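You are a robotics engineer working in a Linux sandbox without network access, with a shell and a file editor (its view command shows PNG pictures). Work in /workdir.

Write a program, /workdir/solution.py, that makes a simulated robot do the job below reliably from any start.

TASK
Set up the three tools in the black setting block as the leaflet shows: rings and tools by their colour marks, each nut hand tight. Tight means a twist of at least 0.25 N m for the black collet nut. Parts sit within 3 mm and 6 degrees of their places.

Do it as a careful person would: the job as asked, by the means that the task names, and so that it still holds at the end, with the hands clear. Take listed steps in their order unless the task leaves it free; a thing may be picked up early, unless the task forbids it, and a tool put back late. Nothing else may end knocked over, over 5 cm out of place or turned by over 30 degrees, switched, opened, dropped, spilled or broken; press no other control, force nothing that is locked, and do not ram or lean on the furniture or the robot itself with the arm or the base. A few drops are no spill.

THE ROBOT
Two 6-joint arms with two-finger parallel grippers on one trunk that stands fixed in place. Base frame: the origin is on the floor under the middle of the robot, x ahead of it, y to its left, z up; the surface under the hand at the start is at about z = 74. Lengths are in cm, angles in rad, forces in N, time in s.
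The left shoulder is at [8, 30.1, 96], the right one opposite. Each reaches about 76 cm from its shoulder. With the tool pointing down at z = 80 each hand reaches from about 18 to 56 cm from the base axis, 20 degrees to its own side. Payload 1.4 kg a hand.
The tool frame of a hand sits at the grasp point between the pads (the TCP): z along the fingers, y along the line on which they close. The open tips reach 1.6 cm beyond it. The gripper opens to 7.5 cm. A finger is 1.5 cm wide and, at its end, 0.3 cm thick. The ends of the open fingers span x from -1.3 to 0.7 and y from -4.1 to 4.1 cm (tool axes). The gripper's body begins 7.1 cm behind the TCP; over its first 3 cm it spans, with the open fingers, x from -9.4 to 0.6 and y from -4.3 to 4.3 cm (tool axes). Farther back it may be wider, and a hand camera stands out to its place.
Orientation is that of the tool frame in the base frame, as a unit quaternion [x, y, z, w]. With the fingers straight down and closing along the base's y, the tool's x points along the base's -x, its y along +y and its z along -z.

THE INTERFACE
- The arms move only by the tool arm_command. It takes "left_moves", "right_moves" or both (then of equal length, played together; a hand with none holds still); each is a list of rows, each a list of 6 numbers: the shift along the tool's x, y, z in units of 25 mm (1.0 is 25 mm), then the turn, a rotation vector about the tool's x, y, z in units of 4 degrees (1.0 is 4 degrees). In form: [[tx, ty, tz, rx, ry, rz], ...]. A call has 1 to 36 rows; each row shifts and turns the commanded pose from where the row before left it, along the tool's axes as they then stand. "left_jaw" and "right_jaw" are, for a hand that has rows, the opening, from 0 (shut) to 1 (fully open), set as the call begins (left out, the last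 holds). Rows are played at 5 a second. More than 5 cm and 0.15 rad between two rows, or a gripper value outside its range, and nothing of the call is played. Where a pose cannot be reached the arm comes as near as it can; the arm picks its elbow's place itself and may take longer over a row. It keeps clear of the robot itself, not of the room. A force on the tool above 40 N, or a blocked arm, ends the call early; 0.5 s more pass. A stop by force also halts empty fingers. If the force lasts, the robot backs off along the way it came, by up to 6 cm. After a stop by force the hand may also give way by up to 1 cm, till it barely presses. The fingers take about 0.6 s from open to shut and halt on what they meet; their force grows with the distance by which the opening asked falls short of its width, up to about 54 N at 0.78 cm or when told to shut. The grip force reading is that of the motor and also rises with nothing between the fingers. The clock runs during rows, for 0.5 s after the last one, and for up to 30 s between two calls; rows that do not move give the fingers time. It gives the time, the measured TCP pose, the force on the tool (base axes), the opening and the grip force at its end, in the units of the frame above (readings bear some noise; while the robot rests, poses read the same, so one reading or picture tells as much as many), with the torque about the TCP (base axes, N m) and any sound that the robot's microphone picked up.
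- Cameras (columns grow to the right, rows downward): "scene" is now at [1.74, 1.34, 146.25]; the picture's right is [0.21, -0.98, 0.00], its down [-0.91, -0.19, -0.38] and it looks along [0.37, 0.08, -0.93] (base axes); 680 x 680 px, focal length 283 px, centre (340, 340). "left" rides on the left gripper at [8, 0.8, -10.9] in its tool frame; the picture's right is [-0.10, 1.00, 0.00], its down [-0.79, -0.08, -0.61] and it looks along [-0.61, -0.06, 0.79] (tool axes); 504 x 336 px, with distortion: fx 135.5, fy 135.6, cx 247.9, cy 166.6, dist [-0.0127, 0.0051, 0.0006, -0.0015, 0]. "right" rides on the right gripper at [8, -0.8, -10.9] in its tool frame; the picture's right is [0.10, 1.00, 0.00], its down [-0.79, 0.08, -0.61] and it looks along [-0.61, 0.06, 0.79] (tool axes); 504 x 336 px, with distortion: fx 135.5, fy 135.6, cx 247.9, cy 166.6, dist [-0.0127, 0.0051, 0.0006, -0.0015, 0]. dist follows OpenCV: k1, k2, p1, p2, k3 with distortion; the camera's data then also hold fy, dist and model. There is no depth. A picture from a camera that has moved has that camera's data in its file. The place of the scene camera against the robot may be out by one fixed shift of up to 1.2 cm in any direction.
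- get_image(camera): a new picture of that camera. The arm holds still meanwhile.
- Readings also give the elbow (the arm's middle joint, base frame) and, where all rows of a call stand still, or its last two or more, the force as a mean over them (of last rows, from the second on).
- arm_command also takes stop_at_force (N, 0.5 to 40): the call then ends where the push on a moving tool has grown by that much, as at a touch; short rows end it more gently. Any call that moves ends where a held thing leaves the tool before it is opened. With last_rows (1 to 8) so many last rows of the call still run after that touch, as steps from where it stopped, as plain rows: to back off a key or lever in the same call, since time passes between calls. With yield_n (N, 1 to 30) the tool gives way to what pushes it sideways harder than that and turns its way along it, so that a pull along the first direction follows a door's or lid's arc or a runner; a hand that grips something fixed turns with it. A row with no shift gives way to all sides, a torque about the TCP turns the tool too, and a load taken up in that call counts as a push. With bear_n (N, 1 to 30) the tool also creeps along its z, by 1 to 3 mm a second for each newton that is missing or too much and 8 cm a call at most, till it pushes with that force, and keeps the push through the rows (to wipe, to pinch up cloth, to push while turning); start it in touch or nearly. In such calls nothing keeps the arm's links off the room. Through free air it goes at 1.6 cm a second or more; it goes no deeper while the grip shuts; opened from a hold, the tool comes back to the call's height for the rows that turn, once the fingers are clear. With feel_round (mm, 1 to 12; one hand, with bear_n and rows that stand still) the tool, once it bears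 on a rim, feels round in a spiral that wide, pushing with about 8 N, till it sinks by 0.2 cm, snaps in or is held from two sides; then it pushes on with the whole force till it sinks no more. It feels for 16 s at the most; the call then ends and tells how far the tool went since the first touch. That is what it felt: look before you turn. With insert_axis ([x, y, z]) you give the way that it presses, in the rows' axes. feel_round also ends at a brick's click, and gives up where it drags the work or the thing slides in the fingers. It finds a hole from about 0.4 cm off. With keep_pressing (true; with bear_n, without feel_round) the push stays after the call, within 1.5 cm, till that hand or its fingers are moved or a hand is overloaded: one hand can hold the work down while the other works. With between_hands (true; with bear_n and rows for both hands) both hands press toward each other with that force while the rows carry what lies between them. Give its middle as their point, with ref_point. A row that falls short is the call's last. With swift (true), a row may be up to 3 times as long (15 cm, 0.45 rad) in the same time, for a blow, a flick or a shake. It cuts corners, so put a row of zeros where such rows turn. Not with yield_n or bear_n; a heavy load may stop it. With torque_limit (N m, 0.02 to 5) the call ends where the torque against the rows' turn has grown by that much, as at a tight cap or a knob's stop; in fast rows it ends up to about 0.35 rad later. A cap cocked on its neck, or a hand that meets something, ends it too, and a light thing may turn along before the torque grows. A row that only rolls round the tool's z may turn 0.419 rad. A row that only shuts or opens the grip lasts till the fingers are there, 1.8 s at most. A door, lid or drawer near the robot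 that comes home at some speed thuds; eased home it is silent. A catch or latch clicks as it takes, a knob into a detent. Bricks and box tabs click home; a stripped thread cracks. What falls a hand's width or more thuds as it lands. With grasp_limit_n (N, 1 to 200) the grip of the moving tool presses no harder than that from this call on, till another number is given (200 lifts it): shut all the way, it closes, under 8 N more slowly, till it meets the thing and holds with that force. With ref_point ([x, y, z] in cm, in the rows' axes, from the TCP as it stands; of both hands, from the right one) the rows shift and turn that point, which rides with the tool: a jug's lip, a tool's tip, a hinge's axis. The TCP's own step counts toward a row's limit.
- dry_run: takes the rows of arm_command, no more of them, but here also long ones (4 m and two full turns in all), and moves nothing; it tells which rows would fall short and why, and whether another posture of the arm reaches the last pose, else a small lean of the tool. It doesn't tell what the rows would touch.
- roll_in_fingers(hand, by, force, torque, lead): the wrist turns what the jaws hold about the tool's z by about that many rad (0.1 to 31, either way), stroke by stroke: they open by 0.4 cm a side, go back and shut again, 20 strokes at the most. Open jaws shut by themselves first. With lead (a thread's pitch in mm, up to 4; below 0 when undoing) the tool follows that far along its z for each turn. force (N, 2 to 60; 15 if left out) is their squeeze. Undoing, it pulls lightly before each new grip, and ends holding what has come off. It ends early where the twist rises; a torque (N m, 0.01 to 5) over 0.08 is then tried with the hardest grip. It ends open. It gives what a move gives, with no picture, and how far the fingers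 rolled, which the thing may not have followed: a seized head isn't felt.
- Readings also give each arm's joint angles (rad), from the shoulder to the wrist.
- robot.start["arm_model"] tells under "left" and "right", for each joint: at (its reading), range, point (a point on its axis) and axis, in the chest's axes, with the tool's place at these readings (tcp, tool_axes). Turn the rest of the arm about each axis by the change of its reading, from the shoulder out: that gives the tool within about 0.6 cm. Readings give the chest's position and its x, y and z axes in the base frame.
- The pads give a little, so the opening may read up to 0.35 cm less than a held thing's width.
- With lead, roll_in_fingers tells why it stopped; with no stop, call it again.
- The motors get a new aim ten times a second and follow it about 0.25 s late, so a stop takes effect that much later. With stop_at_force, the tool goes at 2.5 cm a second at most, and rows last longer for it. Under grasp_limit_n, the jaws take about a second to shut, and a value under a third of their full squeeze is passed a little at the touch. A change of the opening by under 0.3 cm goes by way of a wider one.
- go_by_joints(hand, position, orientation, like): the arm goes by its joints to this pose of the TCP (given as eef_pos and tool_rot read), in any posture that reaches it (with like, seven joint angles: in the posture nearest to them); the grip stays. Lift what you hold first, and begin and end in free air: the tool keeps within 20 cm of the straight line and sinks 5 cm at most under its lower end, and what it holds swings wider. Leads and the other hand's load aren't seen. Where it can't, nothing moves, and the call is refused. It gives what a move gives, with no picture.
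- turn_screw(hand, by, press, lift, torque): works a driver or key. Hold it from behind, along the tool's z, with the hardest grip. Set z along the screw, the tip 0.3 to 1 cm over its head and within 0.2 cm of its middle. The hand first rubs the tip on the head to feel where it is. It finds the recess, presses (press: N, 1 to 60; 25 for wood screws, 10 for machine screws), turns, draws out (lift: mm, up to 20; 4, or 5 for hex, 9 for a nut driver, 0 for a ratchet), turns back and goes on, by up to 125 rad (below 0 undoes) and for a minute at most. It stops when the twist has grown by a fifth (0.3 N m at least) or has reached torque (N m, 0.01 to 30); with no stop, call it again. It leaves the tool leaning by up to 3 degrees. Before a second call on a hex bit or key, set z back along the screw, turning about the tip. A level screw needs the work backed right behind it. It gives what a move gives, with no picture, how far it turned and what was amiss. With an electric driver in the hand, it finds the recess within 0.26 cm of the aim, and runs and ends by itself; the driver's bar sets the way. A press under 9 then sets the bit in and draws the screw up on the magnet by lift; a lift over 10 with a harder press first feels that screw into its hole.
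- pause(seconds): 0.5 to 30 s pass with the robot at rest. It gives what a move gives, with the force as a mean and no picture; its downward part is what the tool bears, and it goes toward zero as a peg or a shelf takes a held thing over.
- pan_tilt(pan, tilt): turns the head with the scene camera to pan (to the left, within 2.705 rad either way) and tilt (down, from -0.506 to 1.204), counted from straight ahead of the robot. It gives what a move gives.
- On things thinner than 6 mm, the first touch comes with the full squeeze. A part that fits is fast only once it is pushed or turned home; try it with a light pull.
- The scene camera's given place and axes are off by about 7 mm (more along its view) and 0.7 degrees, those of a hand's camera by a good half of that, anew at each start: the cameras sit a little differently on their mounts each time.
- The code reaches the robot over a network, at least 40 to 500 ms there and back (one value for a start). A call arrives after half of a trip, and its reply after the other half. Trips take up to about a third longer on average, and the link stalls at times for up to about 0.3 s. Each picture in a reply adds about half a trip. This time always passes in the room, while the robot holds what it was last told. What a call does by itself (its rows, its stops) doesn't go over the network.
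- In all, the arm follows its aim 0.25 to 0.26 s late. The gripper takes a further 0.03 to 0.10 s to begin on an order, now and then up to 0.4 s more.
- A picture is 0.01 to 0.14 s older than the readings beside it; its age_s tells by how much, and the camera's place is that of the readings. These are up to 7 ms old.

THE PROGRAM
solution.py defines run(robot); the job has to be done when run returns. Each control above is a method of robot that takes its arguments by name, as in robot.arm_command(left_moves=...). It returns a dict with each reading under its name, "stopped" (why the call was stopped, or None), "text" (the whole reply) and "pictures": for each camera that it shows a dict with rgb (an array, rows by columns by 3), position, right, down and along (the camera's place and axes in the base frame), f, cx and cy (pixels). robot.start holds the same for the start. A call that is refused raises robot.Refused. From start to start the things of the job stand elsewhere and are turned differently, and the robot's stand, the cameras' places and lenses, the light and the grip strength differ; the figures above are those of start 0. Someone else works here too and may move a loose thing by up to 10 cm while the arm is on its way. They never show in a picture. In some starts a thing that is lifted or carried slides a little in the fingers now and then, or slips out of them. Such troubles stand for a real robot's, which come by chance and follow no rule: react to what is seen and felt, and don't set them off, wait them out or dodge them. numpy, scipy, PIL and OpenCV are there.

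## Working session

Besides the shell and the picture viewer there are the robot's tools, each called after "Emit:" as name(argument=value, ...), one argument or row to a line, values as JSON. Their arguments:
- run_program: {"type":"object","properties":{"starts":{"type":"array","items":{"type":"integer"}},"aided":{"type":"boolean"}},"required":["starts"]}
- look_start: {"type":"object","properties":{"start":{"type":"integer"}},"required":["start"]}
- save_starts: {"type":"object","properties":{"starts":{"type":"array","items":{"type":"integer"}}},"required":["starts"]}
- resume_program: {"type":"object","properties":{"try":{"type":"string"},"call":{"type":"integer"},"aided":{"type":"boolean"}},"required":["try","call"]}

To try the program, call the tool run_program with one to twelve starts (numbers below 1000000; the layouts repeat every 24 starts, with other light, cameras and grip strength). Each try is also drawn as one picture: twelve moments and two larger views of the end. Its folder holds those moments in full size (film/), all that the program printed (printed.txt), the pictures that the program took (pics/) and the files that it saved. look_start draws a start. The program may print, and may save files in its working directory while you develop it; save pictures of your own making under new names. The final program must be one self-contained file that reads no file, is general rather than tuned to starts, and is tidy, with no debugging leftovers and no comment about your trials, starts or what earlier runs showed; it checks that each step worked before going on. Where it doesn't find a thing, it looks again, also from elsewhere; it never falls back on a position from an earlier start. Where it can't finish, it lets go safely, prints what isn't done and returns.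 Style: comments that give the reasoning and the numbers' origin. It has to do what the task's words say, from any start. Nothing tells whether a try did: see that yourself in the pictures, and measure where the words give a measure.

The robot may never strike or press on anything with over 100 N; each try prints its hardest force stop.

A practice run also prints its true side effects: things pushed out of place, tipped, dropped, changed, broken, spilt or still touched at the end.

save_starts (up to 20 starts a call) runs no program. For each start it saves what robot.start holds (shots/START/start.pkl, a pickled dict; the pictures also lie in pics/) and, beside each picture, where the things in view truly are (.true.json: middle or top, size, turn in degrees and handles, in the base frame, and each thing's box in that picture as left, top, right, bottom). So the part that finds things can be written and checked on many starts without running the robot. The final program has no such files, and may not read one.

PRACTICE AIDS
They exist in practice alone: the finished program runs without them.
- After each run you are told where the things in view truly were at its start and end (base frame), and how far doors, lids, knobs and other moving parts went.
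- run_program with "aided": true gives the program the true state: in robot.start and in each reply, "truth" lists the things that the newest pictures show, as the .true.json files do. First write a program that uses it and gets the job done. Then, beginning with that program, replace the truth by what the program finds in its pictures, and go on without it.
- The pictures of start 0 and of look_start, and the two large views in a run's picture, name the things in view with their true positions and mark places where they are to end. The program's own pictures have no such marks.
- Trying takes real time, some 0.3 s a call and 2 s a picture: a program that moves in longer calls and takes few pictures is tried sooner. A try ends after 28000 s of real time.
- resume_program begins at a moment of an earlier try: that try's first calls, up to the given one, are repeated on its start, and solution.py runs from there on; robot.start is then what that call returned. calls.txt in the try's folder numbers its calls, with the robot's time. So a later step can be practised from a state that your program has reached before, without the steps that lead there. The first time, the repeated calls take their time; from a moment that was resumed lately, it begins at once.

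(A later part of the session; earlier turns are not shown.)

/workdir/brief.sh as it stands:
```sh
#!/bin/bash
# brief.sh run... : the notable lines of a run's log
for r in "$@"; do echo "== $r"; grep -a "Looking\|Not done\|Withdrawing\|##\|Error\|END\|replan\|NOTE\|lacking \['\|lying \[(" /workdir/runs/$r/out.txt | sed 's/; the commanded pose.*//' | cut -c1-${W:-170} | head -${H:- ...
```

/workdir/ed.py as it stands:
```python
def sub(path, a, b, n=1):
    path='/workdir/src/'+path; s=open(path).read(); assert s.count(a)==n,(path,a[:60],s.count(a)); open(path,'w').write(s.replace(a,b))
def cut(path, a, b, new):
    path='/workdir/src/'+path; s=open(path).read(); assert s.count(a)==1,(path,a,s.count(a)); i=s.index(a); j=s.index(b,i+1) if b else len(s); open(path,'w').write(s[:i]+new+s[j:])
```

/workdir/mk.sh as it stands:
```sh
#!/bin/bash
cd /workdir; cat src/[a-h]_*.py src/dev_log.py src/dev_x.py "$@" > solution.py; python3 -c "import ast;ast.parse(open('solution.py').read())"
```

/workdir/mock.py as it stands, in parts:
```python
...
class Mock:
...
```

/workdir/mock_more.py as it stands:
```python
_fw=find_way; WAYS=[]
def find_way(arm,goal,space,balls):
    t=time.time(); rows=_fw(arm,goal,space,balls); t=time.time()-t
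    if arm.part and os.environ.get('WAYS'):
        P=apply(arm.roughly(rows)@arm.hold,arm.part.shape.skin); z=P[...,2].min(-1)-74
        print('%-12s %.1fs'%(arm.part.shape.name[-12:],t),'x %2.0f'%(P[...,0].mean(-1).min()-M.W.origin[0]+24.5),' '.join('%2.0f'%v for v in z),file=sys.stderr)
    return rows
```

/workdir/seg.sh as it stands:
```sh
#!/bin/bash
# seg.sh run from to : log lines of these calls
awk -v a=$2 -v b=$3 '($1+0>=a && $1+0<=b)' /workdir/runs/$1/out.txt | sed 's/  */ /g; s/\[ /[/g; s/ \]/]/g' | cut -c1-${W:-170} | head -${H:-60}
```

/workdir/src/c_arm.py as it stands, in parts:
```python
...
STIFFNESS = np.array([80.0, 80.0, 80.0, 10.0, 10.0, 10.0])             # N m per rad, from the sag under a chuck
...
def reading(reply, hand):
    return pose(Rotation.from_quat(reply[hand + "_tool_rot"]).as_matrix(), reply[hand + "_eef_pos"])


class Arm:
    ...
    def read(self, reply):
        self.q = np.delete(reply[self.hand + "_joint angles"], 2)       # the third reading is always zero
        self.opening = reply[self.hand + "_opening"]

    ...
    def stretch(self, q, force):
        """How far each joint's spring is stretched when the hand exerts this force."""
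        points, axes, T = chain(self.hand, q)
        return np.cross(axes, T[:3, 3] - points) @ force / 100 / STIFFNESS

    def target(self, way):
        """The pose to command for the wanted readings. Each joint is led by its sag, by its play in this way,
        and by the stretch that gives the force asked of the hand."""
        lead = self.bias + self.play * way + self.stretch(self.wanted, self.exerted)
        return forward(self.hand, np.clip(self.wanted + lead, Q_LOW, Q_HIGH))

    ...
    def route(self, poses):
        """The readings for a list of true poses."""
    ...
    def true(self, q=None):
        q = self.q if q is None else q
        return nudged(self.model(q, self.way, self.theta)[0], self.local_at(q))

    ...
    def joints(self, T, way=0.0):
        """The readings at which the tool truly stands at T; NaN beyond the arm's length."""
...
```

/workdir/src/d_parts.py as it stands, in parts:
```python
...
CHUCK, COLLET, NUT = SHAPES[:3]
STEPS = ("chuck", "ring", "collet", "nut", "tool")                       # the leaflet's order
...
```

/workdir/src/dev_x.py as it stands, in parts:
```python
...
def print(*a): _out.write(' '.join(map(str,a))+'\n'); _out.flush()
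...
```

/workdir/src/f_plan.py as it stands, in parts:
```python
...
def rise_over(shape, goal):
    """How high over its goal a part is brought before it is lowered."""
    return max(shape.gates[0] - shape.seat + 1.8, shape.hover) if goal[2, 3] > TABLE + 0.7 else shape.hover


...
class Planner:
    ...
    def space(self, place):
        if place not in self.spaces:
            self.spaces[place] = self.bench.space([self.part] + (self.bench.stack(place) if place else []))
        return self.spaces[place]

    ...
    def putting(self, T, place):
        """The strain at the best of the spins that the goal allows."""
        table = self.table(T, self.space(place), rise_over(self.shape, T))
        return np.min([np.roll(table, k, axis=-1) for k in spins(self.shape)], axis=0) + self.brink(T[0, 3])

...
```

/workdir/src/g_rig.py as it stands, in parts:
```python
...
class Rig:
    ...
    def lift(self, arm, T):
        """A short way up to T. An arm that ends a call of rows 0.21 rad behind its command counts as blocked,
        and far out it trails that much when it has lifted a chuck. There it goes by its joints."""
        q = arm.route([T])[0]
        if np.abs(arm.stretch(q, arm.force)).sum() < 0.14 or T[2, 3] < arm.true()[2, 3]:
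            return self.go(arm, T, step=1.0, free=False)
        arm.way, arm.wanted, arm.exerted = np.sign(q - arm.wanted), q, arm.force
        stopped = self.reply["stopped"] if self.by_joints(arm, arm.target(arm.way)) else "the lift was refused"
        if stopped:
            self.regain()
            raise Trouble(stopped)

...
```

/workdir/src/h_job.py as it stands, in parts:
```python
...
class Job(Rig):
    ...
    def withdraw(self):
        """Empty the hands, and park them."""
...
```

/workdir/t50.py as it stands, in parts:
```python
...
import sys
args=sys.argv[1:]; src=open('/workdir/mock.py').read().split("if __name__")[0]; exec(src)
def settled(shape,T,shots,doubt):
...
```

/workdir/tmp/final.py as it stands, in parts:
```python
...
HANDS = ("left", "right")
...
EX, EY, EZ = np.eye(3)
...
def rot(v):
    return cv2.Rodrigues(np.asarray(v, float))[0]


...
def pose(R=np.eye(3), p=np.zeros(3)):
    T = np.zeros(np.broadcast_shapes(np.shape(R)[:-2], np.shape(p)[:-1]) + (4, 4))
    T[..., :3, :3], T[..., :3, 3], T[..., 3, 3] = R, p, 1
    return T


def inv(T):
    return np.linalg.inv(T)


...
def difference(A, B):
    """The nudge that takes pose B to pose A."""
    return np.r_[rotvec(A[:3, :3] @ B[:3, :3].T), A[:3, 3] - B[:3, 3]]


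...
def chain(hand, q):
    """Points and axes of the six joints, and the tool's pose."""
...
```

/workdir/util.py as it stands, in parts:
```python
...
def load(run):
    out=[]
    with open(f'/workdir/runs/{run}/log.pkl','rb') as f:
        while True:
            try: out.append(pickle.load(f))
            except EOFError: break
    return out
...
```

Emit:
run_program(
  starts=[255,252],
  aided=true,
)

```text
start 255: the program ran to its end; ended at 1416 s after 641 calls; force stops 0; side effects: none; picture: runs/035_start255/film.png
truly, at the start (base frame, cm): bare collet chuck middle [47.7, 28.7, 78.9], turned 103.0 degrees; red marker ring middle [43.4, 18.9, 74.7], turned -93.0 degrees; spring collet middle [42.8, -26.2, 75.7], turned -127.0 degrees; twist drill middle [65.9, -29.6, 80.2], turned 0.0 degrees; bare collet chuck middle [48.7, -5.6, 78.9], turned -172.0 degrees; yellow marker ring middle [52.0, 20.8, 74.7], turned 91.0 degrees; spring collet middle [50.2, -12.8, 75.7], turned 153.0 degrees; countersink middle [72.5, -31.3, 78.3], turned -79.0 degrees; bare collet chuck middle [68.3, 8.3, 78.9], turned -95.0 degrees; green marker ring middle [51.6, 38.0, 74.7], turned 21.0 degrees; spring collet middle [46.7, -37.4, 75.7], turned -53.0 degrees; edge finder middle [65.9, -24.1, 80.1], turned 0.0 degrees; black collet nut middle [44.6, 3.0, 75.2], turned -155.0 degrees; black collet nut middle [40.8, -10.1, 75.2], turned 62.0 degrees; black collet nut middle [43.8, -18.2, 75.2], turned -171.0 degrees; brass bush middle [43.9, -54.1, 75.0], turned -90.0 degrees
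truly, at the end (base frame, cm): bare collet chuck middle [59.4, 3.9, 79.9], turned 90.0 degrees; red marker ring middle [59.3, 13.9, 81.5], turned -94.0 degrees; twist drill middle [59.3, 13.9, 88.1], turned 40.0 degrees; bare collet chuck middle [59.4, -6.1, 79.9], turned 89.0 degrees; yellow marker ring middle [59.3, 3.9, 81.5], turned 70.0 degrees; countersink middle [59.3, 3.9, 86.7], turned -59.0 degrees; bare collet chuck middle [59.4, 13.9, 79.9], turned -90.0 degrees; green marker ring middle [59.4, -6.0, 81.5], turned -29.0 degrees; edge finder middle [59.4, -6.0, 88.0], turned 10.0 degrees; black collet nut middle [59.4, -6.1, 85.1], turned 166.0 degrees; black collet nut middle [59.4, 13.9, 85.1], turned 70.0 degrees; black collet nut middle [59.4, 3.9, 85.1], turned -171.0 degrees; aluminium gripper finger middle [43.9, 57.9, 77.1], turned -90.0 degrees; toothed steel jaw middle [43.9, 69.0, 76.2], turned -90.0 degrees; aluminium gripper finger middle [43.9, 50.9, 77.1], turned -90.0 degrees; brass bush middle [43.9, -54.1, 75.0], turned -90.0 degrees
ended

start 252: the program ran to its end; ended at 1400 s after 574 calls; force stops 0; side effects: none; picture: runs/035_start252/film.png
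truly, at the start (base frame, cm): bare collet chuck middle [51.7, 31.6, 78.9], turned -29.0 degrees; red marker ring middle [41.0, 26.5, 74.7], turned -106.0 degrees; spring collet middle [68.6, 6.8, 75.7], turned -138.0 degrees; twist drill middle [67.9, -21.6, 80.2], turned 4.0 degrees; bare collet chuck middle [75.2, 37.3, 78.9], turned 19.0 degrees; yellow marker ring middle [50.7, 15.5, 74.7], turned -135.0 degrees; spring collet middle [47.9, -19.3, 75.7], turned 9.0 degrees; countersink middle [50.3, -31.2, 78.3], turned 10.0 degrees; bare collet chuck middle [60.2, 50.2, 78.9], turned 11.0 degrees; green marker ring middle [49.1, 41.8, 74.7], turned -114.0 degrees; spring collet middle [48.3, 6.3, 75.7], turned -135.0 degrees; edge finder middle [67.5, -16.1, 80.1], turned 4.0 degrees; black collet nut middle [41.4, 4.7, 75.2], turned -166.0 degrees; black collet nut middle [40.8, -5.9, 75.2], turned -164.0 degrees; black collet nut middle [39.4, -20.0, 75.2], turned 99.0 degrees; brass bush middle [43.9, -49.1, 75.0], turned -90.0 degrees
truly, at the end (base frame, cm): bare collet chuck middle [59.4, 8.9, 79.9], turned -90.0 degrees; red marker ring middle [59.4, 19.0, 81.5], turned -76.0 degrees; twist drill middle [59.4, 18.9, 88.1], turned 44.0 degrees; bare collet chuck middle [59.4, 18.9, 79.9], turned -90.0 degrees; yellow marker ring middle [59.4, 8.9, 81.5], turned -153.0 degrees; countersink middle [59.3, 8.9, 86.7], turned 70.0 degrees; bare collet chuck middle [59.4, -1.1, 79.9], turned -90.0 degrees; green marker ring middle [59.4, -1.1, 81.5], turned -152.0 degrees; edge finder middle [59.4, -1.2, 88.0], turned 24.0 degrees; black collet nut middle [59.4, 18.9, 85.1], turned -157.0 degrees; black collet nut middle [59.4, 8.9, 85.1], turned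 -154.0 degrees; black collet nut middle [59.4, -1.1, 85.1], turned 94.0 degrees; aluminium gripper finger middle [43.9, 62.9, 77.1], turned -90.0 degrees; aluminium gripper finger middle [43.9, 55.9, 77.1], turned -90.0 degrees; white box right front ear middle [43.8, -65.2, 74.1], turned to -0.0 degrees (shut 90.0, open 0.0); toothed steel jaw middle [43.9, 74.0, 76.2], turned -90.0 degrees
truly, parts that move: white box right front ear turns from 90 (shut) to 0 (open) degrees: -0 at the start, -0 to -0 on the way, -0 at the end
ended
```

```bash
cd /workdir; H=9 W=150 ./brief.sh 035_start255 035_start252; H=45 ./seg.sh 035_start255 18 80
```

```text
== 035_start255
Looking again: the collet chuck isn't where it was seen
 326  699.5   ## stopped in row 11 (right hand): the torque grew by the amount asked
 408  917.1   ## stopped in row 14 (left hand): the torque grew by the amount asked
 495 1133.8   ## stopped in row 10 (left hand): the torque grew by the amount asked
 641 1416.3 END cpu 41 mem 366
== 035_start252
 284  671.9   ## stopped in row 13 (left hand): the torque grew by the amount asked
 357  893.0   ## stopped in row 10 (left hand): the torque grew by the amount asked
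 441 1128.7   ## stopped in row 4 (right hand): the torque grew by the amount asked
 574 1400.1 END cpu 34 mem 367
 23 28.6 SURVEY origin [58.4 2.6 74.] lacking [] lying [] cpu 10 mem 366
 23 28.6 FETCH collet chuck [67.2 7.04 74.] left lean 57 head -2 cost 1.9 -> red 
 27 48.5 locate share 0.61 [-0.89 0.2 -0.03] [0.23 0.01 0.01]
 27 48.5 seen score 1.07 moved [-0.28 -0.15 0.] true-est [0.38 0.11 0.01] tilt 0/0 dyaw -1
 28 51.0 at grasp [-0.18 0. 0.15]
 30 54.2 lifted op 3.96 true-est [0.26 0.25 0.66] tilt 3/4 dyaw -1
 33 59.5 inhand d [0.06 -0. -0.04] true-est [0.23 0.12 -0.17] tilt 1/1 dyaw -1
 37 67.7 crept 3 [-0.06 0.06 0.03]
 38 69.2 down cmd 2.00 foot [0.03 -0.01 2.26] F [0.6 -0.2 -5.6] true-est [0.15 0.11 -0.05] tilt 1/0 dyaw -1
 39 71.0 down cmd -0.10 foot [-0.07 -0.07 0.62] F [-3.6 0.6 -2.2] true-est [0.13 0.17 -0.01] tilt 1/0 dyaw -2
 40 72.2 down cmd -0.50 foot [-0.08 -0.14 0.59] F [-5.4 0.6 -0.6] true-est [0.16 0.25 0.02] tilt 1/0 dyaw -1
 41 73.7 down cmd -0.50 foot [-0.11 -0.27 -0.] F [-9.9 4. -3.2] true-est [0.11 0.27 0.01] tilt 1/0 dyaw -1
 44 77.9 PUT true-est [0. 0. 0.01] tilt 0/0 dyaw 2
 45 77.9 standing collet chuck dz -0.09 score 0.33
 45 77.9 FETCH collet chuck [46.75 27.39 74.] left lean 45 head -8 cost 0.5 -> yellow 
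 48 83.9 seen score 3.28 moved [-0.13 0.02 0.] true-est [0.08 -0.01 0.01] tilt 0/0 dyaw 0
 49 86.1 at grasp [0.03 0.06 0.04]
 51 90.5 lifted op 3.96 true-est [-0.08 -0.03 -0.27] tilt 3/2 dyaw 1
 54 97.6 inhand d [0.09 -0.03 -0.16] true-est [0.05 0.05 0.1] tilt 0/1 dyaw 1
 56 101.7 crept 1 [0.02 0.06 -0.11]
 57 103.3 down cmd 2.00 foot [0.09 0.1 2.15] F [-1. 0.2 -6.6] true-est [-0.08 0.11 0.16] tilt 1/0 dyaw 1
 58 105.1 down cmd -0.10 foot [0.08 -0.08 -0.01] F [0.9 -0.5 -5.7] true-est [-0.07 0.06 0.12] tilt 1/0 dyaw 1
 61 109.3 PUT true-est [0. 0. 0.01] tilt 0/0 dyaw 0
 62 109.3 standing collet chuck dz -0.10 score 0.48
 62 109.3 FETCH collet chuck [47.71 -6.96 74.] right lean 39 head -31 cost 0.7 -> green 
 66 125.1 seen score 0.13 moved [-0.61 0.42 0.] true-est [2.1 8.54 0.01] tilt 0/0 dyaw -0
 68 127.4 seen score 0.20 moved [-0.74 -0.18 0.] true-est [2.23 9.14 0.01] tilt 0/0 dyaw -0
 69 129.8 WITHDRAW head pan, tilt: [0.0, 1.002] []
 74 140.0 locate share 0.84 [0.06 -0.94 0.73] [0.41 0.34 0.17]
```

```bash
cd /workdir; sed -n 20,45p runs/034_start255/calls.txt | tr '\n' ';'; echo; sed -n 20,45p runs/035_start255/calls.txt | tr '\n' ';'; echo; cat t77.py
```

```text
20 26.0 s get_image;21 29.1 s arm_command;22 29.1 s get_image;23 29.5 s get_image;24 42.1 s arm_command;25 47.3 s arm_command;26 49.4 s arm_command;27 49.4 s get_image;28 52.0 s arm_command;29 54.1 s arm_command;30 56.0 s arm_command;31 58.6 s arm_command;32 59.5 s go_by_joints;33 63.5 s arm_command;34 64.3 s go_by_joints;35 65.1 s go_by_joints;36 68.5 s arm_command;37 69.3 s go_by_joints;38 70.1 s go_by_joints;39 72.9 s arm_command;40 75.8 s arm_command;41 77.0 s arm_command;42 78.2 s arm_command;43 80.0 s arm_command;44 81.2 s arm_command;45 83.2 s arm_command;
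20 25.6 s get_image;21 28.6 s arm_command;22 28.7 s get_image;23 29.0 s get_image;24 41.2 s arm_command;25 46.4 s arm_command;26 48.5 s arm_command;27 48.6 s get_image;28 51.0 s arm_command;29 53.4 s arm_command;30 54.2 s go_by_joints;31 57.5 s arm_command;32 59.5 s arm_command;33 59.6 s get_image;34 61.7 s arm_command;35 63.7 s arm_command;36 65.7 s arm_command;37 67.7 s arm_command;38 69.2 s arm_command;39 71.0 s arm_command;40 72.2 s arm_command;41 73.7 s arm_command;42 74.9 s arm_command;43 76.1 s arm_command;44 77.9 s arm_command;45 78.0 s get_image;
"""lag per call: t77.py RUN hand a b"""
import sys
exec(open('lib.py').read())
np.set_printoptions(precision=1,suppress=True,linewidth=200)
run,h,a,b=sys.argv[1],sys.argv[2],int(sys.argv[3]),int(sys.argv[4]); L=load(run); aim=reading(L[0][3],h)
for n,name,k,r in L[1:]:
    if name=='note' or h+'_eef_pos' not in r: continue
    if name=='arm_command':
        for row in np.array(k.get(h+'_moves',[])): aim=aim@pose(rot(np.radians(4*row[3:])),2.5*row[:3])
    if name=='go_by_joints' and k['hand']==h: aim=pose(Rotation.from_quat(k['orientation']).as_matrix(),k['position'])
    T=reading(r,h); d=difference(aim,T); q=np.delete(r[h+'_joint angles'],2)
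    if a<=n<=b and name!='get_image':
        t=min((t for t in r.get('truth') or [] if 'chuck' in t['name']),key=lambda t:np.linalg.norm(t['centre']-T[:3,3]),default=None)
        print(n,name[:6],len(k.get(h+'_moves',[])),'p',T[:3,3],'lag %.1f deg %.1f cm'%(np.degrees(np.linalg.norm(d[:3])),np.linalg.norm(d[3:])),np.degrees(inverse(h,aim)-q),'op %.1f'%r[h+'_opening'],'F',np.array(r[h+'_wrist_force']),t and (t['centre'],t['tilt']),(r['stopped'] or '')[-70:-45])
    if r['stopped']: aim=T
```

```bash
cd /workdir; python t77.py 035_start255 left 26 45; cat > solution.py <<'E'
def run(robot):
    s = robot.start
    print(s.get("stopped"))
    for k in ("left_eef_pos", "left_tool_rot", "left_wrist_force", "left_ft_torque", "left_opening", "left_joint angles"):
        print(k, s[k])
    r = robot.get_image(camera="left")
    r = robot.get_image(camera="scene")
    for t in r.get("truth", []):
        if "chuck" in t["name"]:
            print(t["name"], t["centre"], t.get("tilt"))
E
```

```text
26 arm_co 7 p [68.1  9.3 84.3] lag 0.8 deg 1.0 cm [-0.3  0.5  0.7 -0.4 -0.1 -0.3] op 6.0 F [ 2.  -1.5  0.4] ([68.3, 8.3, 78.9], 0) 
28 arm_co 7 p [68.8  9.3 79.8] lag 0.8 deg 1.2 cm [-0.4  1.1  0.1 -0.6 -0.1 -0.5] op 6.0 F [ 0.5 -0.3  0.6] ([68.3, 8.3, 78.9], 0) 
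29 arm_co 8 p [68.9  9.2 79.7] lag 0.9 deg 1.2 cm [-0.4  0.9  0.2 -0.3  0.1 -0.4] op 4.0 F [-1.5  1.4  1. ] ([68.3, 8.4, 78.9], 0) 
30 go_by_ 0 p [68.   9.6 81.5] lag 16.0 deg 11.9 cm [-0.3 -6.8 -1.8 -7.4  0.9 -0.5] op 4.0 F [-0.4 -0.1 -8.3] ([67.5, 8.9, 81.3], 3) 
31 arm_co 13 p [59.4 15.1 85.3] lag 11.0 deg 6.1 cm [-0.4 -1.5 -2.2 -7.   1.4  0.4] op 4.0 F [-3.9  1.7 -5.3] ([59.1, 14.5, 84.4], 2) 
32 arm_co 7 p [60.2 14.9 86.3] lag 10.6 deg 5.7 cm [-0.2 -1.5 -1.5 -7.5  0.7 -0.4] op 4.0 F [-0.2 -0.9 -5.1] ([60.0, 14.2, 85.4], 1) 
34 arm_co 5 p [59.8 14.7 84.2] lag 10.9 deg 5.9 cm [ 0.3 -1.8 -1.3 -7.6  0.7  0.7] op 4.0 F [ 2.8 -0.1 -6.5] ([59.6, 14.2, 83.2], 1) 
35 arm_co 7 p [59.9 14.7 84.1] lag 10.5 deg 5.7 cm [-0.1 -1.8 -1.2 -7.3  0.8 -0.3] op 4.0 F [-0.4  0.1 -4.6] ([59.6, 14.0, 83.2], 1) 
36 arm_co 7 p [59.6 14.8 83.7] lag 10.5 deg 6.1 cm [-0.2 -2.  -2.  -6.6  0.9 -0.4] op 4.0 F [-2.2 -0.4 -5. ] ([59.3, 14.1, 82.8], 1) 
37 arm_co 7 p [59.7 14.9 84.2] lag 11.0 deg 6.2 cm [-0.1 -2.  -1.6 -7.5  0.9 -0.3] op 4.0 F [-0.7  0.4 -5.9] ([59.5, 14.1, 83.3], 2) 
38 arm_co 5 p [59.9 14.7 83. ] lag 11.1 deg 5.9 cm [-0.  -1.8 -1.1 -8.3  1.  -0.3] op 4.0 F [ 0.6 -0.2 -5.6] ([59.6, 14.0, 82.1], 1) 
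39 arm_co 6 p [59.8 14.7 81.4] lag 11.2 deg 5.6 cm [-0.  -1.1 -0.9 -9.3  1.2 -0.3] op 4.0 F [-3.6  0.6 -2.2] ([59.5, 14.0, 80.5], 1) 
40 arm_co 3 p [59.8 14.7 81.3] lag 11.0 deg 5.3 cm [-0.2 -0.6 -1.  -9.6  1.1 -0.2] op 4.0 F [-5.4  0.6 -0.6] ([59.5, 14.0, 80.5], 1) 
41 arm_co 4 p [59.7 14.3 80.8] lag 10.8 deg 5.8 cm [ 0.3 -1.2 -2.6 -6.3  2.8  1.2] op 4.0 F [-9.9  4.  -3.2] ([59.4, 13.9, 79.9], 1) 
42 arm_co 3 p [59.5 14.3 80.8] lag 2.8 deg 1.8 cm [ 0.2 -1.3 -0.2 -1.3 -0.1 -0. ] op 4.0 F [ 3.4  0.1 -2.2] ([59.4, 13.9, 79.9], 1) 
43 arm_co 3 p [59.7 14.2 81. ] lag 1.1 deg 1.1 cm [ 0.2 -0.9 -0.3  0.2  0.2  0.1] op 6.1 F [ 0.9  0.1 -1. ] ([59.4, 13.9, 79.9], 0) 
44 arm_co 6 p [60.2 13.9 86.8] lag 1.4 deg 1.4 cm [ 0.4 -1.1 -0.5  0.2 -0.  -0.1] op 6.1 F [ 4.1 -1.6 -1.6] ([59.4, 13.9, 79.9], 0) 
```

Emit:
resume_program(
  try="034_start255",
  call=33,
  aided=true,
)

```text
start 255: the program ran to its end; ended at 64 s after 2 calls; force stops 0; side effects: ts chuck2 is still touched; picture: runs/036_start255/film.png
truly, at the start (base frame, cm): bare collet chuck middle [47.7, 28.7, 78.9], turned 103.0 degrees; red marker ring middle [43.4, 18.9, 74.7], turned -93.0 degrees; spring collet middle [42.8, -26.2, 75.7], turned -127.0 degrees; twist drill middle [65.9, -29.6, 80.2], turned 0.0 degrees; bare collet chuck middle [48.7, -5.6, 78.9], turned -172.0 degrees; yellow marker ring middle [52.0, 20.8, 74.7], turned 91.0 degrees; spring collet middle [50.2, -12.8, 75.7], turned 153.0 degrees; countersink middle [72.5, -31.3, 78.3], turned -79.0 degrees; bare collet chuck middle [68.3, 8.3, 78.9], turned -95.0 degrees; green marker ring middle [51.6, 38.0, 74.7], turned 21.0 degrees; spring collet middle [46.7, -37.4, 75.7], turned -53.0 degrees; edge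 finder middle [65.9, -24.1, 80.1], turned 0.0 degrees; black collet nut middle [44.6, 3.0, 75.2], turned -155.0 degrees; black collet nut middle [40.8, -10.1, 75.2], turned 62.0 degrees; black collet nut middle [43.8, -18.2, 75.2], turned -171.0 degrees; brass bush middle [43.9, -54.1, 75.0], turned -90.0 degrees
truly, at the end (base frame, cm): bare collet chuck middle [47.7, 28.7, 78.9], turned 103.0 degrees; red marker ring middle [43.4, 18.9, 74.7], turned -93.0 degrees; spring collet middle [42.8, -26.2, 75.7], turned -127.0 degrees; twist drill middle [65.9, -29.6, 80.2], turned 0.0 degrees; bare collet chuck middle [48.7, -5.6, 78.9], turned -172.0 degrees; yellow marker ring middle [52.0, 20.8, 74.7], turned 91.0 degrees; spring collet middle [50.2, -12.8, 75.7], turned 153.0 degrees; countersink middle [72.5, -31.3, 78.3], turned -79.0 degrees; bare collet chuck middle [58.1, 15.0, 83.4], turned -92.0 degrees; green marker ring middle [51.6, 38.0, 74.7], turned 21.0 degrees; spring collet middle [46.7, -37.4, 75.7], turned -53.0 degrees; edge finder middle [65.9, -24.1, 80.1], turned 0.0 degrees; black collet nut middle [44.6, 3.0, 75.2], turned -155.0 degrees; black collet nut middle [40.8, -10.1, 75.2], turned 62.0 degrees; black collet nut middle [43.8, -18.2, 75.2], turned -171.0 degrees; tool setting leaflet middle [83.3, 3.9, 87.3], turned -90.0 degrees
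stopped in row 14 (left hand): the arm was blocked; the commanded pose is now the measured one
left_eef_pos [61.68, 13.65, 89.61]
left_tool_rot [-0.085, 0.872, 0.024, 0.482]
left_wrist_force [-4.0, 2.1, -5.1]
left_ft_torque [-0.03, -0.13, -0.02]
left_opening 3.9
left_joint angles [0.386, 0.674, 0.0, 1.55, -0.019, 2.014, 0.351]
bare collet chuck [47.7, 28.7, 78.9] 0
bare collet chuck [48.7, -5.6, 78.9] 0
bare collet chuck [58.1, 15.0, 83.4] 11
```

```bash
cd /workdir; cat > t90.py <<'E'
"""end-of-call lag while a chuck is held, per carry"""
import sys,glob
exec(open('lib.py').read())
np.set_printoptions(precision=1,suppress=True,linewidth=200)
rows=[]
for run in sorted(os.path.basename(d) for d in glob.glob('runs/03[0-5]_*') if os.path.exists(d+'/log.pkl')):
    try: L=load(run)
    except Exception as e: continue
    aim={h:reading(L[0][3],h) for h in HANDS}; cur=None; last=None; held={h:False for h in HANDS}
    for n,name,k,r in L[1:]:
        if name=='note':
            for h,a in k.get('arms',{}).items(): held[h]=a['held']=='collet chuck'
            if cur and not held[cur['h']]: rows.append(cur); cur=None
            continue
        if 'left_eef_pos' not in r: continue
        for h in HANDS:
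            if name=='arm_command':
                for row in np.array(k.get(h+'_moves',[])): aim[h]=aim[h]@pose(rot(np.radians(4*row[3:])),2.5*row[:3])
            if name=='go_by_joints' and k['hand']==h: aim[h]=pose(Rotation.from_quat(k['orientation']).as_matrix(),k['position'])
            T=reading(r,h); d=difference(aim[h],T)
            if held[h] and name=='arm_command' and h+'_moves' in k:
                q=np.delete(r[h+'_joint angles'],2); pts,ax,TT=chain(h,q); st=np.cross(ax,TT[:3,3]-pts)@(6.6*EZ)/100/STIFFNESS
                cur=cur or dict(run=run,h=h,n=n,lag=0,blocked=0)
                lag=np.degrees(np.linalg.norm(d[:3]))
                cur['blocked']+='blocked' in (r['stopped'] or '')
                if lag>cur['lag']: cur.update(lag=lag,at=n,lean=np.degrees(np.arccos(-T[2,2])),p=T[:3,3],pred=np.degrees(np.linalg.norm(st@ax)),s=np.degrees(abs(st).sum()))
        if r['stopped']:
            for h in HANDS: aim[h]=reading(r,h)
rows=[r for r in rows if 'lean' in r]
print(len(rows)); 
for r in sorted(rows,key=lambda r:-r['lag'])[:28]: print(r['run'],r['h'][0],r['at'],'lag %.1f pred %.1f sum %.1f lean %.0f'%(r['lag'],r['pred'],r['s'],r['lean']),r['p'],r['blocked'] or '')
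a=np.array([(r['lag'],r['pred']) for r in rows])
for lo in range(3,13): 
    m=(a[:,1]>=lo)&(a[:,1]<lo+1)
    if m.any(): print(lo,m.sum(),'lag-pred mean %.1f max %.1f'%((a[m,0]-a[m,1]).mean(),(a[m,0]-a[m,1]).max()))
E
timeout 500 python t90.py
```

```text
86
033_start223 l 148 lag 14.7 pred 10.2 sum 11.9 lean 55 [59.2 -5.8 86.6] 1
032_start212 l 430 lag 13.4 pred 9.9 sum 11.1 lean 49 [ 54.3 -11.   84.4] 
032_start212 l 174 lag 12.4 pred 10.6 sum 11.3 lean 51 [ 53.9 -11.5  84.4] 1
030_start183 l 32 lag 12.2 pred 9.7 sum 10.8 lean 49 [59.6 15.2 85.2] 
032_start212 l 308 lag 12.1 pred 10.0 sum 11.6 lean 51 [ 54.5 -12.   86.2] 
032_start212 l 369 lag 11.8 pred 10.4 sum 11.1 lean 49 [ 53.9 -11.5  84.5] 1
033_start231 l 35 lag 11.6 pred 9.1 sum 10.8 lean 49 [59.9 14.9 84.6] 
035_start255 l 39 lag 11.2 pred 9.7 sum 10.7 lean 49 [59.8 14.7 81.4] 
032_start212 l 222 lag 10.8 pred 10.4 sum 11.2 lean 50 [ 54.  -11.5  84.1] 1
033_start223 l 219 lag 10.6 pred 10.6 sum 12.2 lean 57 [59.6 -6.5 86.5] 
032_start199 l 111 lag 10.6 pred 10.6 sum 12.3 lean 58 [59.8 -6.3 86.3] 
030_start183 l 111 lag 10.5 pred 8.1 sum 8.3 lean 34 [59.7  5.4 85.2] 
030_start180 l 86 lag 10.4 pred 8.1 sum 9.1 lean 38 [59.7  8.4 86. ] 
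033_start212 l 93 lag 10.3 pred 10.5 sum 11.3 lean 50 [ 54.1 -11.4  88.4] 
030_start189 l 51 lag 10.2 pred 7.2 sum 7.5 lean 30 [53.8  4.  83.5] 
035_start252 l 70 lag 10.1 pred 9.5 sum 10.3 lean 44 [59.2 -1.1 86.7] 
030_start188 l 90 lag 10.1 pred 10.2 sum 10.6 lean 47 [ 53.8 -11.7  88.5] 
030_start186 l 61 lag 10.0 pred 9.0 sum 9.3 lean 40 [53.8 -6.8 87.4] 
033_start218 l 59 lag 10.0 pred 9.0 sum 10.2 lean 44 [ 49.5 -10.8  85.9] 
030_start180 l 122 lag 10.0 pred 10.0 sum 11.7 lean 61 [48.4 -1.3 86.1] 
032_start214 r 79 lag 9.9 pred 9.3 sum 9.5 lean 49 [ 49.2 -16.   83.3] 
035_start255 l 55 lag 9.7 pred 8.5 sum 8.7 lean 37 [59.9  5.2 84.7] 
033_start231 l 76 lag 9.4 pred 8.6 sum 8.9 lean 37 [59.9  4.8 83.8] 
030_start180 r 138 lag 9.1 pred 8.9 sum 9.2 lean 39 [59.8 -1.9 86.4] 
035_start255 r 114 lag 8.9 pred 8.1 sum 9.6 lean 41 [59.  -6.  86.4] 
032_start199 l 64 lag 8.9 pred 9.0 sum 10.4 lean 45 [59.5  4.  86.7] 
033_start223 l 37 lag 8.8 pred 7.2 sum 7.7 lean 31 [59.4 13.8 86.7] 
033_start226 l 106 lag 8.7 pred 8.5 sum 8.7 lean 37 [ 49.2 -10.9  83.3] 
3 2 lag-pred mean 0.4 max 1.4
4 10 lag-pred mean 0.5 max 1.9
5 13 lag-pred mean 0.3 max 1.8
6 14 lag-pred mean 0.3 max 1.7
7 13 lag-pred mean 0.5 max 3.0
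8 14 lag-pred mean 0.6 max 2.4
9 9 lag-pred mean 1.3 max 3.5
10 9 lag-pred mean 1.1 max 4.5
```

```bash
cd /workdir; python - <<'E'
from ed import *
sub('c_arm.py','''        points, axes, T = chain(self.hand, q)
        return np.cross(axes, T[:3, 3] - points) @ force / 100 / STIFFNESS
''','''        points, axes, T = chain(self.hand, q)
        return np.moveaxis(np.cross(axes, T[..., :3, 3] - points) @ force, 0, -1) / 100 / STIFFNESS

    def sag(self, q, force):
        """The stretch of all joints together. An arm that ends a call of rows 0.21 rad behind its command
        counts as blocked, and then drops by all that it was led."""
        return np.abs(self.stretch(q, force)).sum(axis=-1)
''')
sub('g_rig.py','''        """A short way up to T. An arm that ends a call of rows 0.21 rad behind its command counts as blocked,
        and far out it trails that much when it has lifted a chuck. There it goes by its joints."""
        q = arm.route([T])[0]
        if np.abs(arm.stretch(q, arm.force)).sum() < 0.14 or T[2, 3] < arm.true()[2, 3]:
''','''        """A short way up to T. Far out, an arm that has just lifted a chuck trails enough to count as blocked.
        There it goes by its joints."""
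        q = arm.route([T])[0]
        if arm.sag(q, arm.force) < 0.14 or T[2, 3] < arm.true()[2, 3]:
''')
sub('f_plan.py','''        """The strain at the best of the spins that the goal allows."""
        table = self.table(T, self.space(place), rise_over(self.shape, T))
''','''        """The strain at the best of the spins that the goal allows. Friction adds up to 0.04 rad to an arm's sag."""
        table = self.table(T, self.space(place), rise_over(self.shape, T))
        if self.shape is CHUCK:
            sags = np.array([arm.sag(arm.joints(T @ self.grasps), self.shape.weight * EZ) for arm in self.arms])
            table += 400 * np.fmax(sags - 0.17, 0)
''')
E
sed -n 30,90p mock.py
```

```text
            if not p.place:
                c=[c for c in COLOURS if np.linalg.norm(p.T[:2,3]-s.W.seat(p.shape,c)[:2,3])<.4]
                up=p.T[2,2]>.98
                if c and up: p.place=c[0]; assert abs(p.T[2,3]-74-p.shape.seat)<.7,('height',p.shape.name,p.T[2,3]); p.T=s.W.seat(p.shape,c[0]); p.home=True
                elif up or p.T[2,2]<-.98: assert apply(p.T,p.shape.skin)[:,2].min()<74.5,('dropped',p.shape.name); p.T=raised(p.T,74-apply(p.T,p.shape.skin)[:,2].min())
                else: assert apply(p.T,p.shape.skin)[:,2].min()<74.7,('dropped',p.shape.name)
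        if not s.held[h] and w<s.op[h]:
            for p in sorted(s.W.parts,key=lambda p:-p.shape.width if p.shape is not CHUCK or not p.place else 0):
                P=apply(inv(T)@p.T,p.shape.skin); P=P[(P[:,2]>-2)&(P[:,2]<1.5)&(P[:,0]<.6)&(P[:,0]>-1.5)&(abs(P[:,1])<s.op[h]/2)]
                if len(P) and np.ptp(P[:,1])>w and not(p.place and p.shape.step=='ring' and T[2,3]>84):
                    s.held[h]=(p,inv(T)@p.T); s.op[h]=np.ptp(P[:,1])-.1; s.lifts+=1
                    if p.shape is not NUT or not p.place: p.place=None; p.home=False
                    return
        if not s.held[h]: s.op[h]=w
    def arm_command(s,**k):
        s.n+=1; hs=[h for h in HANDS if h+'_moves' in k]; n=len(k[hs[0]+'_moves']); assert 0<n<=36; s.t+=n*.2+.7; stop=None
        for h in hs:
            if h+'_jaw' in k: s.jaw(h,7.5*k[h+'_jaw'])
        for h in hs:
            p=s.held[h] and s.held[h][0]; Ts=[]
            for row in np.array(k[h+'_moves']):
                d=pose(rot(np.radians(4*row[3:])),2.5*row[:3]); assert np.linalg.norm(row[:3])<=2 and np.linalg.norm(row[3:])*np.radians(4)<=.15
                T0=s.T[h]; s.T[h]=T0@d; q=inverse(h,s.T[h]); assert np.all(q>Q_LOW-1e-6) and np.all(q<Q_HIGH+1e-6),('reach',q); Ts.append(s.T[h])
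                if p and p.shape is NUT and p.place:
                    p.turned-=difference(s.T[h],T0)[2]; s.Mz[h]=max(p.turned-THREAD-1,0)*2.6; p.T=shifted(s.W.seat(NUT,p.place),-(.2+.6*min(p.turned/THREAD,1))*EZ)
                    if s.Mz[h]>k.get('torque_limit',9): stop='torque'; break
                elif p:
                    p.T=s.T[h]@s.held[h][1]
                    if s.event and s.event(s,h,p): s.held[h]=None; s.op[h]=0.; stop='the held thing left the tool'; break
            Ts=np.array(Ts); near=[x for x in s.W.parts if x is p or np.linalg.norm(x.T[:2,3]-Ts[:,:2,3],axis=1).min()<1.8 and x.place]
            if Ts[:,2,3].min()<104:
                sp=s.W.space(near); g=sp.gap(Ts,hand_balls(h,s.op[h])).min(); s.worst['hand']=min(s.worst.get('hand',(9,)),(round(float(g),1),s.n))
                J=chain(h,inverse(h,Ts))[0]; L=np.concatenate([J[2]+(J[3]-J[2])*u for u in (.3,.6,.8,1)]); g=sp.gap(pose(p=L),np.array([[0,0,0,4.5]])).min(); s.worst['arm']=min(s.worst.get('arm',(9,)),(round(float(g),1),s.n))
        return s.reply(stop)
    def note(s,**k): pass
class Fake: pass
def _look(job,arm,again=True):
    if arm.part: arm.part.T=arm.true()@arm.hold
    f=Fake(); f.arm=arm; return f
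def _survey(job,variant=0):
    W=job.robot.W
    if not job.bench: job.bench=Bench(W.origin); job.bench.fixed,job.bench.clutter=W.fixed,W.clutter
    for row in VIEWS:
        for l,r in zip(row,row[::-1]): job.swing(l,r)
    job.bench.parts=[p for p in job.bench.parts if p.place]+[Part(p.shape,p.T.copy()) for p in W.parts if not p.place]
def settled(shape,T,shots,doubt):
    p=min((p for p in M.W.parts if p.shape is shape),key=lambda p:np.linalg.norm(p.T[:3,3]-T[:3,3]))
    if np.linalg.norm(p.T[:3,3]-T[:3,3])>1: return T,0.
    return (p.T.copy() if shape is CHUCK else pose(T[:3,:3],p.T[:3,3])),1.
def in_hand(shape,T,hold,shot): return hold
def standing(shape,seat,shots): return 0.,float(any(p.shape is shape and np.linalg.norm(p.T[:3,3]-seat[:3,3])<1 for p in M.W.parts))
Rig.look=_look; Rig.survey=_survey; Rig.begin=lambda job:job.swing(FACING_WALL,FACING_WALL)
Arm.feel_friction=lambda a:setattr(a,'wanted',a.q)
PLAY=PLAY*0; STIFFNESS=STIFFNESS*1e6
if os.path.exists('/workdir/mock_more.py'): exec(open('/workdir/mock_more.py').read())
def trial(k,event=None,verbose=False):
    global M
    M=Mock(k,event); t0=time.time(); out=io.StringIO()
    with contextlib.redirect_stdout(sys.stdout if verbose else out):
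        try: run(M)
        except Exception: print(traceback.format_exc()[-700:])
```

```bash
cd /workdir; sed -n 90,110p mock.py; cat > t91.py <<'E'
import sys
src=open('/workdir/mock.py').read(); exec(src[:src.index('def trial')])
Arm.sag=lambda a,q,force:np.abs(a.stretch(q,force)).sum(axis=-1)*1e6
_do=Job.do
class Stop(Exception): pass
def do(job,step):
    _do(job,step); raise Stop
Job.do=do
_b=Job.bring
def bring(job,arm,goal,place):
    g=_b(job,arm,goal,place); G=g@inv(arm.hold)
    out.append('%s%s %.0f/%.1f'%(arm.hand[0],(place or '-')[0] if arm.part.shape is CHUCK else '*',np.degrees(np.arccos(-G[2,2])),np.degrees(arm.sag(arm.joints(G),6.6*EZ)))); return g
Job.bring=bring
for k in range(24):
    M=Mock(k); out=[]
    try: run(M)
    except Stop: pass
    print(k,M.W.origin[:2],' | '.join(out),flush=True)
E
timeout 560 python t91.py
```

```text
        except Exception: print(traceback.format_exc()[-700:])
    ok=all(p.done for p in M.W.parts) and all(p.turned>THREAD for p in M.W.parts if p.shape is NUT)
    print(k,'OK' if ok else 'FAIL','%d calls %d grips sim %.0f cpu %.0f'%(M.n,M.lifts,M.t,time.time()-t0),M.worst,out.getvalue().replace('All three tools are set up.\n','').strip().replace('\n',' | ')[-900:],flush=True)
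    return ok
if __name__=='__main__':
    for k in map(int,sys.argv[1:] or range(24)): trial(k)
0 [49.5 18.9] lr 18/4.4 | ly 18/4.5 | lg 18/4.7
1 [49.5 18.9] lg 18/4.7 | ly 10/3.4 | lr 45/9.0
2 [ 49.5 -11.1] ly 39/9.3 | rg 33/5.2 | lr 39/8.3
3 [54.5 -6.1] rg 18/4.8 | lr 30/7.5 | ly 39/9.0
4 [49.5  8.9] lr 25/5.9 | ly 18/4.6 | lg 25/6.4
5 [54.5  3.9] l* 36/7.4 | ly 30/7.5 | lr 25/6.2 | rg 36/8.4
6 [54.5 13.9] ly 18/4.9 | lg 30/7.3 | lr 42/9.0
7 [59.5  3.9] ly 39/9.3 | lr 48/9.7 | l- 60/9.7 | rg 36/8.7
8 [ 49.5 -11.1] rg 18/4.5 | ly 39/9.3 | lr 45/9.5
9 [ 54.5 -16.1] r* 33/7.2 | ry 18/4.8 | lr 39/9.3 | rg 51/9.4
10 [49.5 -1.1] lr 18/4.7 | ly 30/7.4 | lg 39/9.0
11 [49.5 -6.1] lr 18/4.9 | ly 39/9.0 | rg 45/9.4
12 [59.5  8.9] l* 51/10.0 | ly 36/8.7 | lg 42/9.4 | lr 63/9.7
13 [49.5  3.9] ly 18/4.8 | lr 10/3.3 | lg 30/7.4
14 [54.5 -1.1] lr 25/6.4 | ly 33/8.0 | lg 42/9.5
15 [59.5  3.9] lr 48/10.0 | ly 39/9.0 | rg 36/8.7
16 [54.5 -6.1] lr 42/9.4 | rg 18/4.8 | ly 39/9.1
17 [54.5 13.9] lr 18/4.8 | ly 25/6.2 | lg 51/9.7
18 [54.5  3.9] lr 18/4.9 | lg 39/9.1 | ly 33/7.9
19 [54.5  8.9] rg 45/9.6 | ly 25/6.4 | lr 18/4.8
20 [54.5 -1.1] r* 45/8.9 | lr 25/6.4 | ly 36/8.7 | lg 42/9.9
21 [54.5 13.9] ly 18/4.9 | lg 30/7.2 | lr 33/7.7
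22 [49.5 -6.1] lr 18/4.9 | ly 33/8.1 | rg 48/9.6
23 [49.5  3.9] lr 18/4.6 | ly 18/4.9 | lg 39/8.6
```

```bash
cd /workdir; cat > src/exp16.py <<'E'
STEPS_ALL=STEPS
class _Stop(Exception): pass
_do=Job.do
def _do1(job,step):
    _do(job,step); job.withdraw(); raise _Stop
Job.do=_do1
E
./mk.sh src/exp16.py
```

```text
(no output)
```

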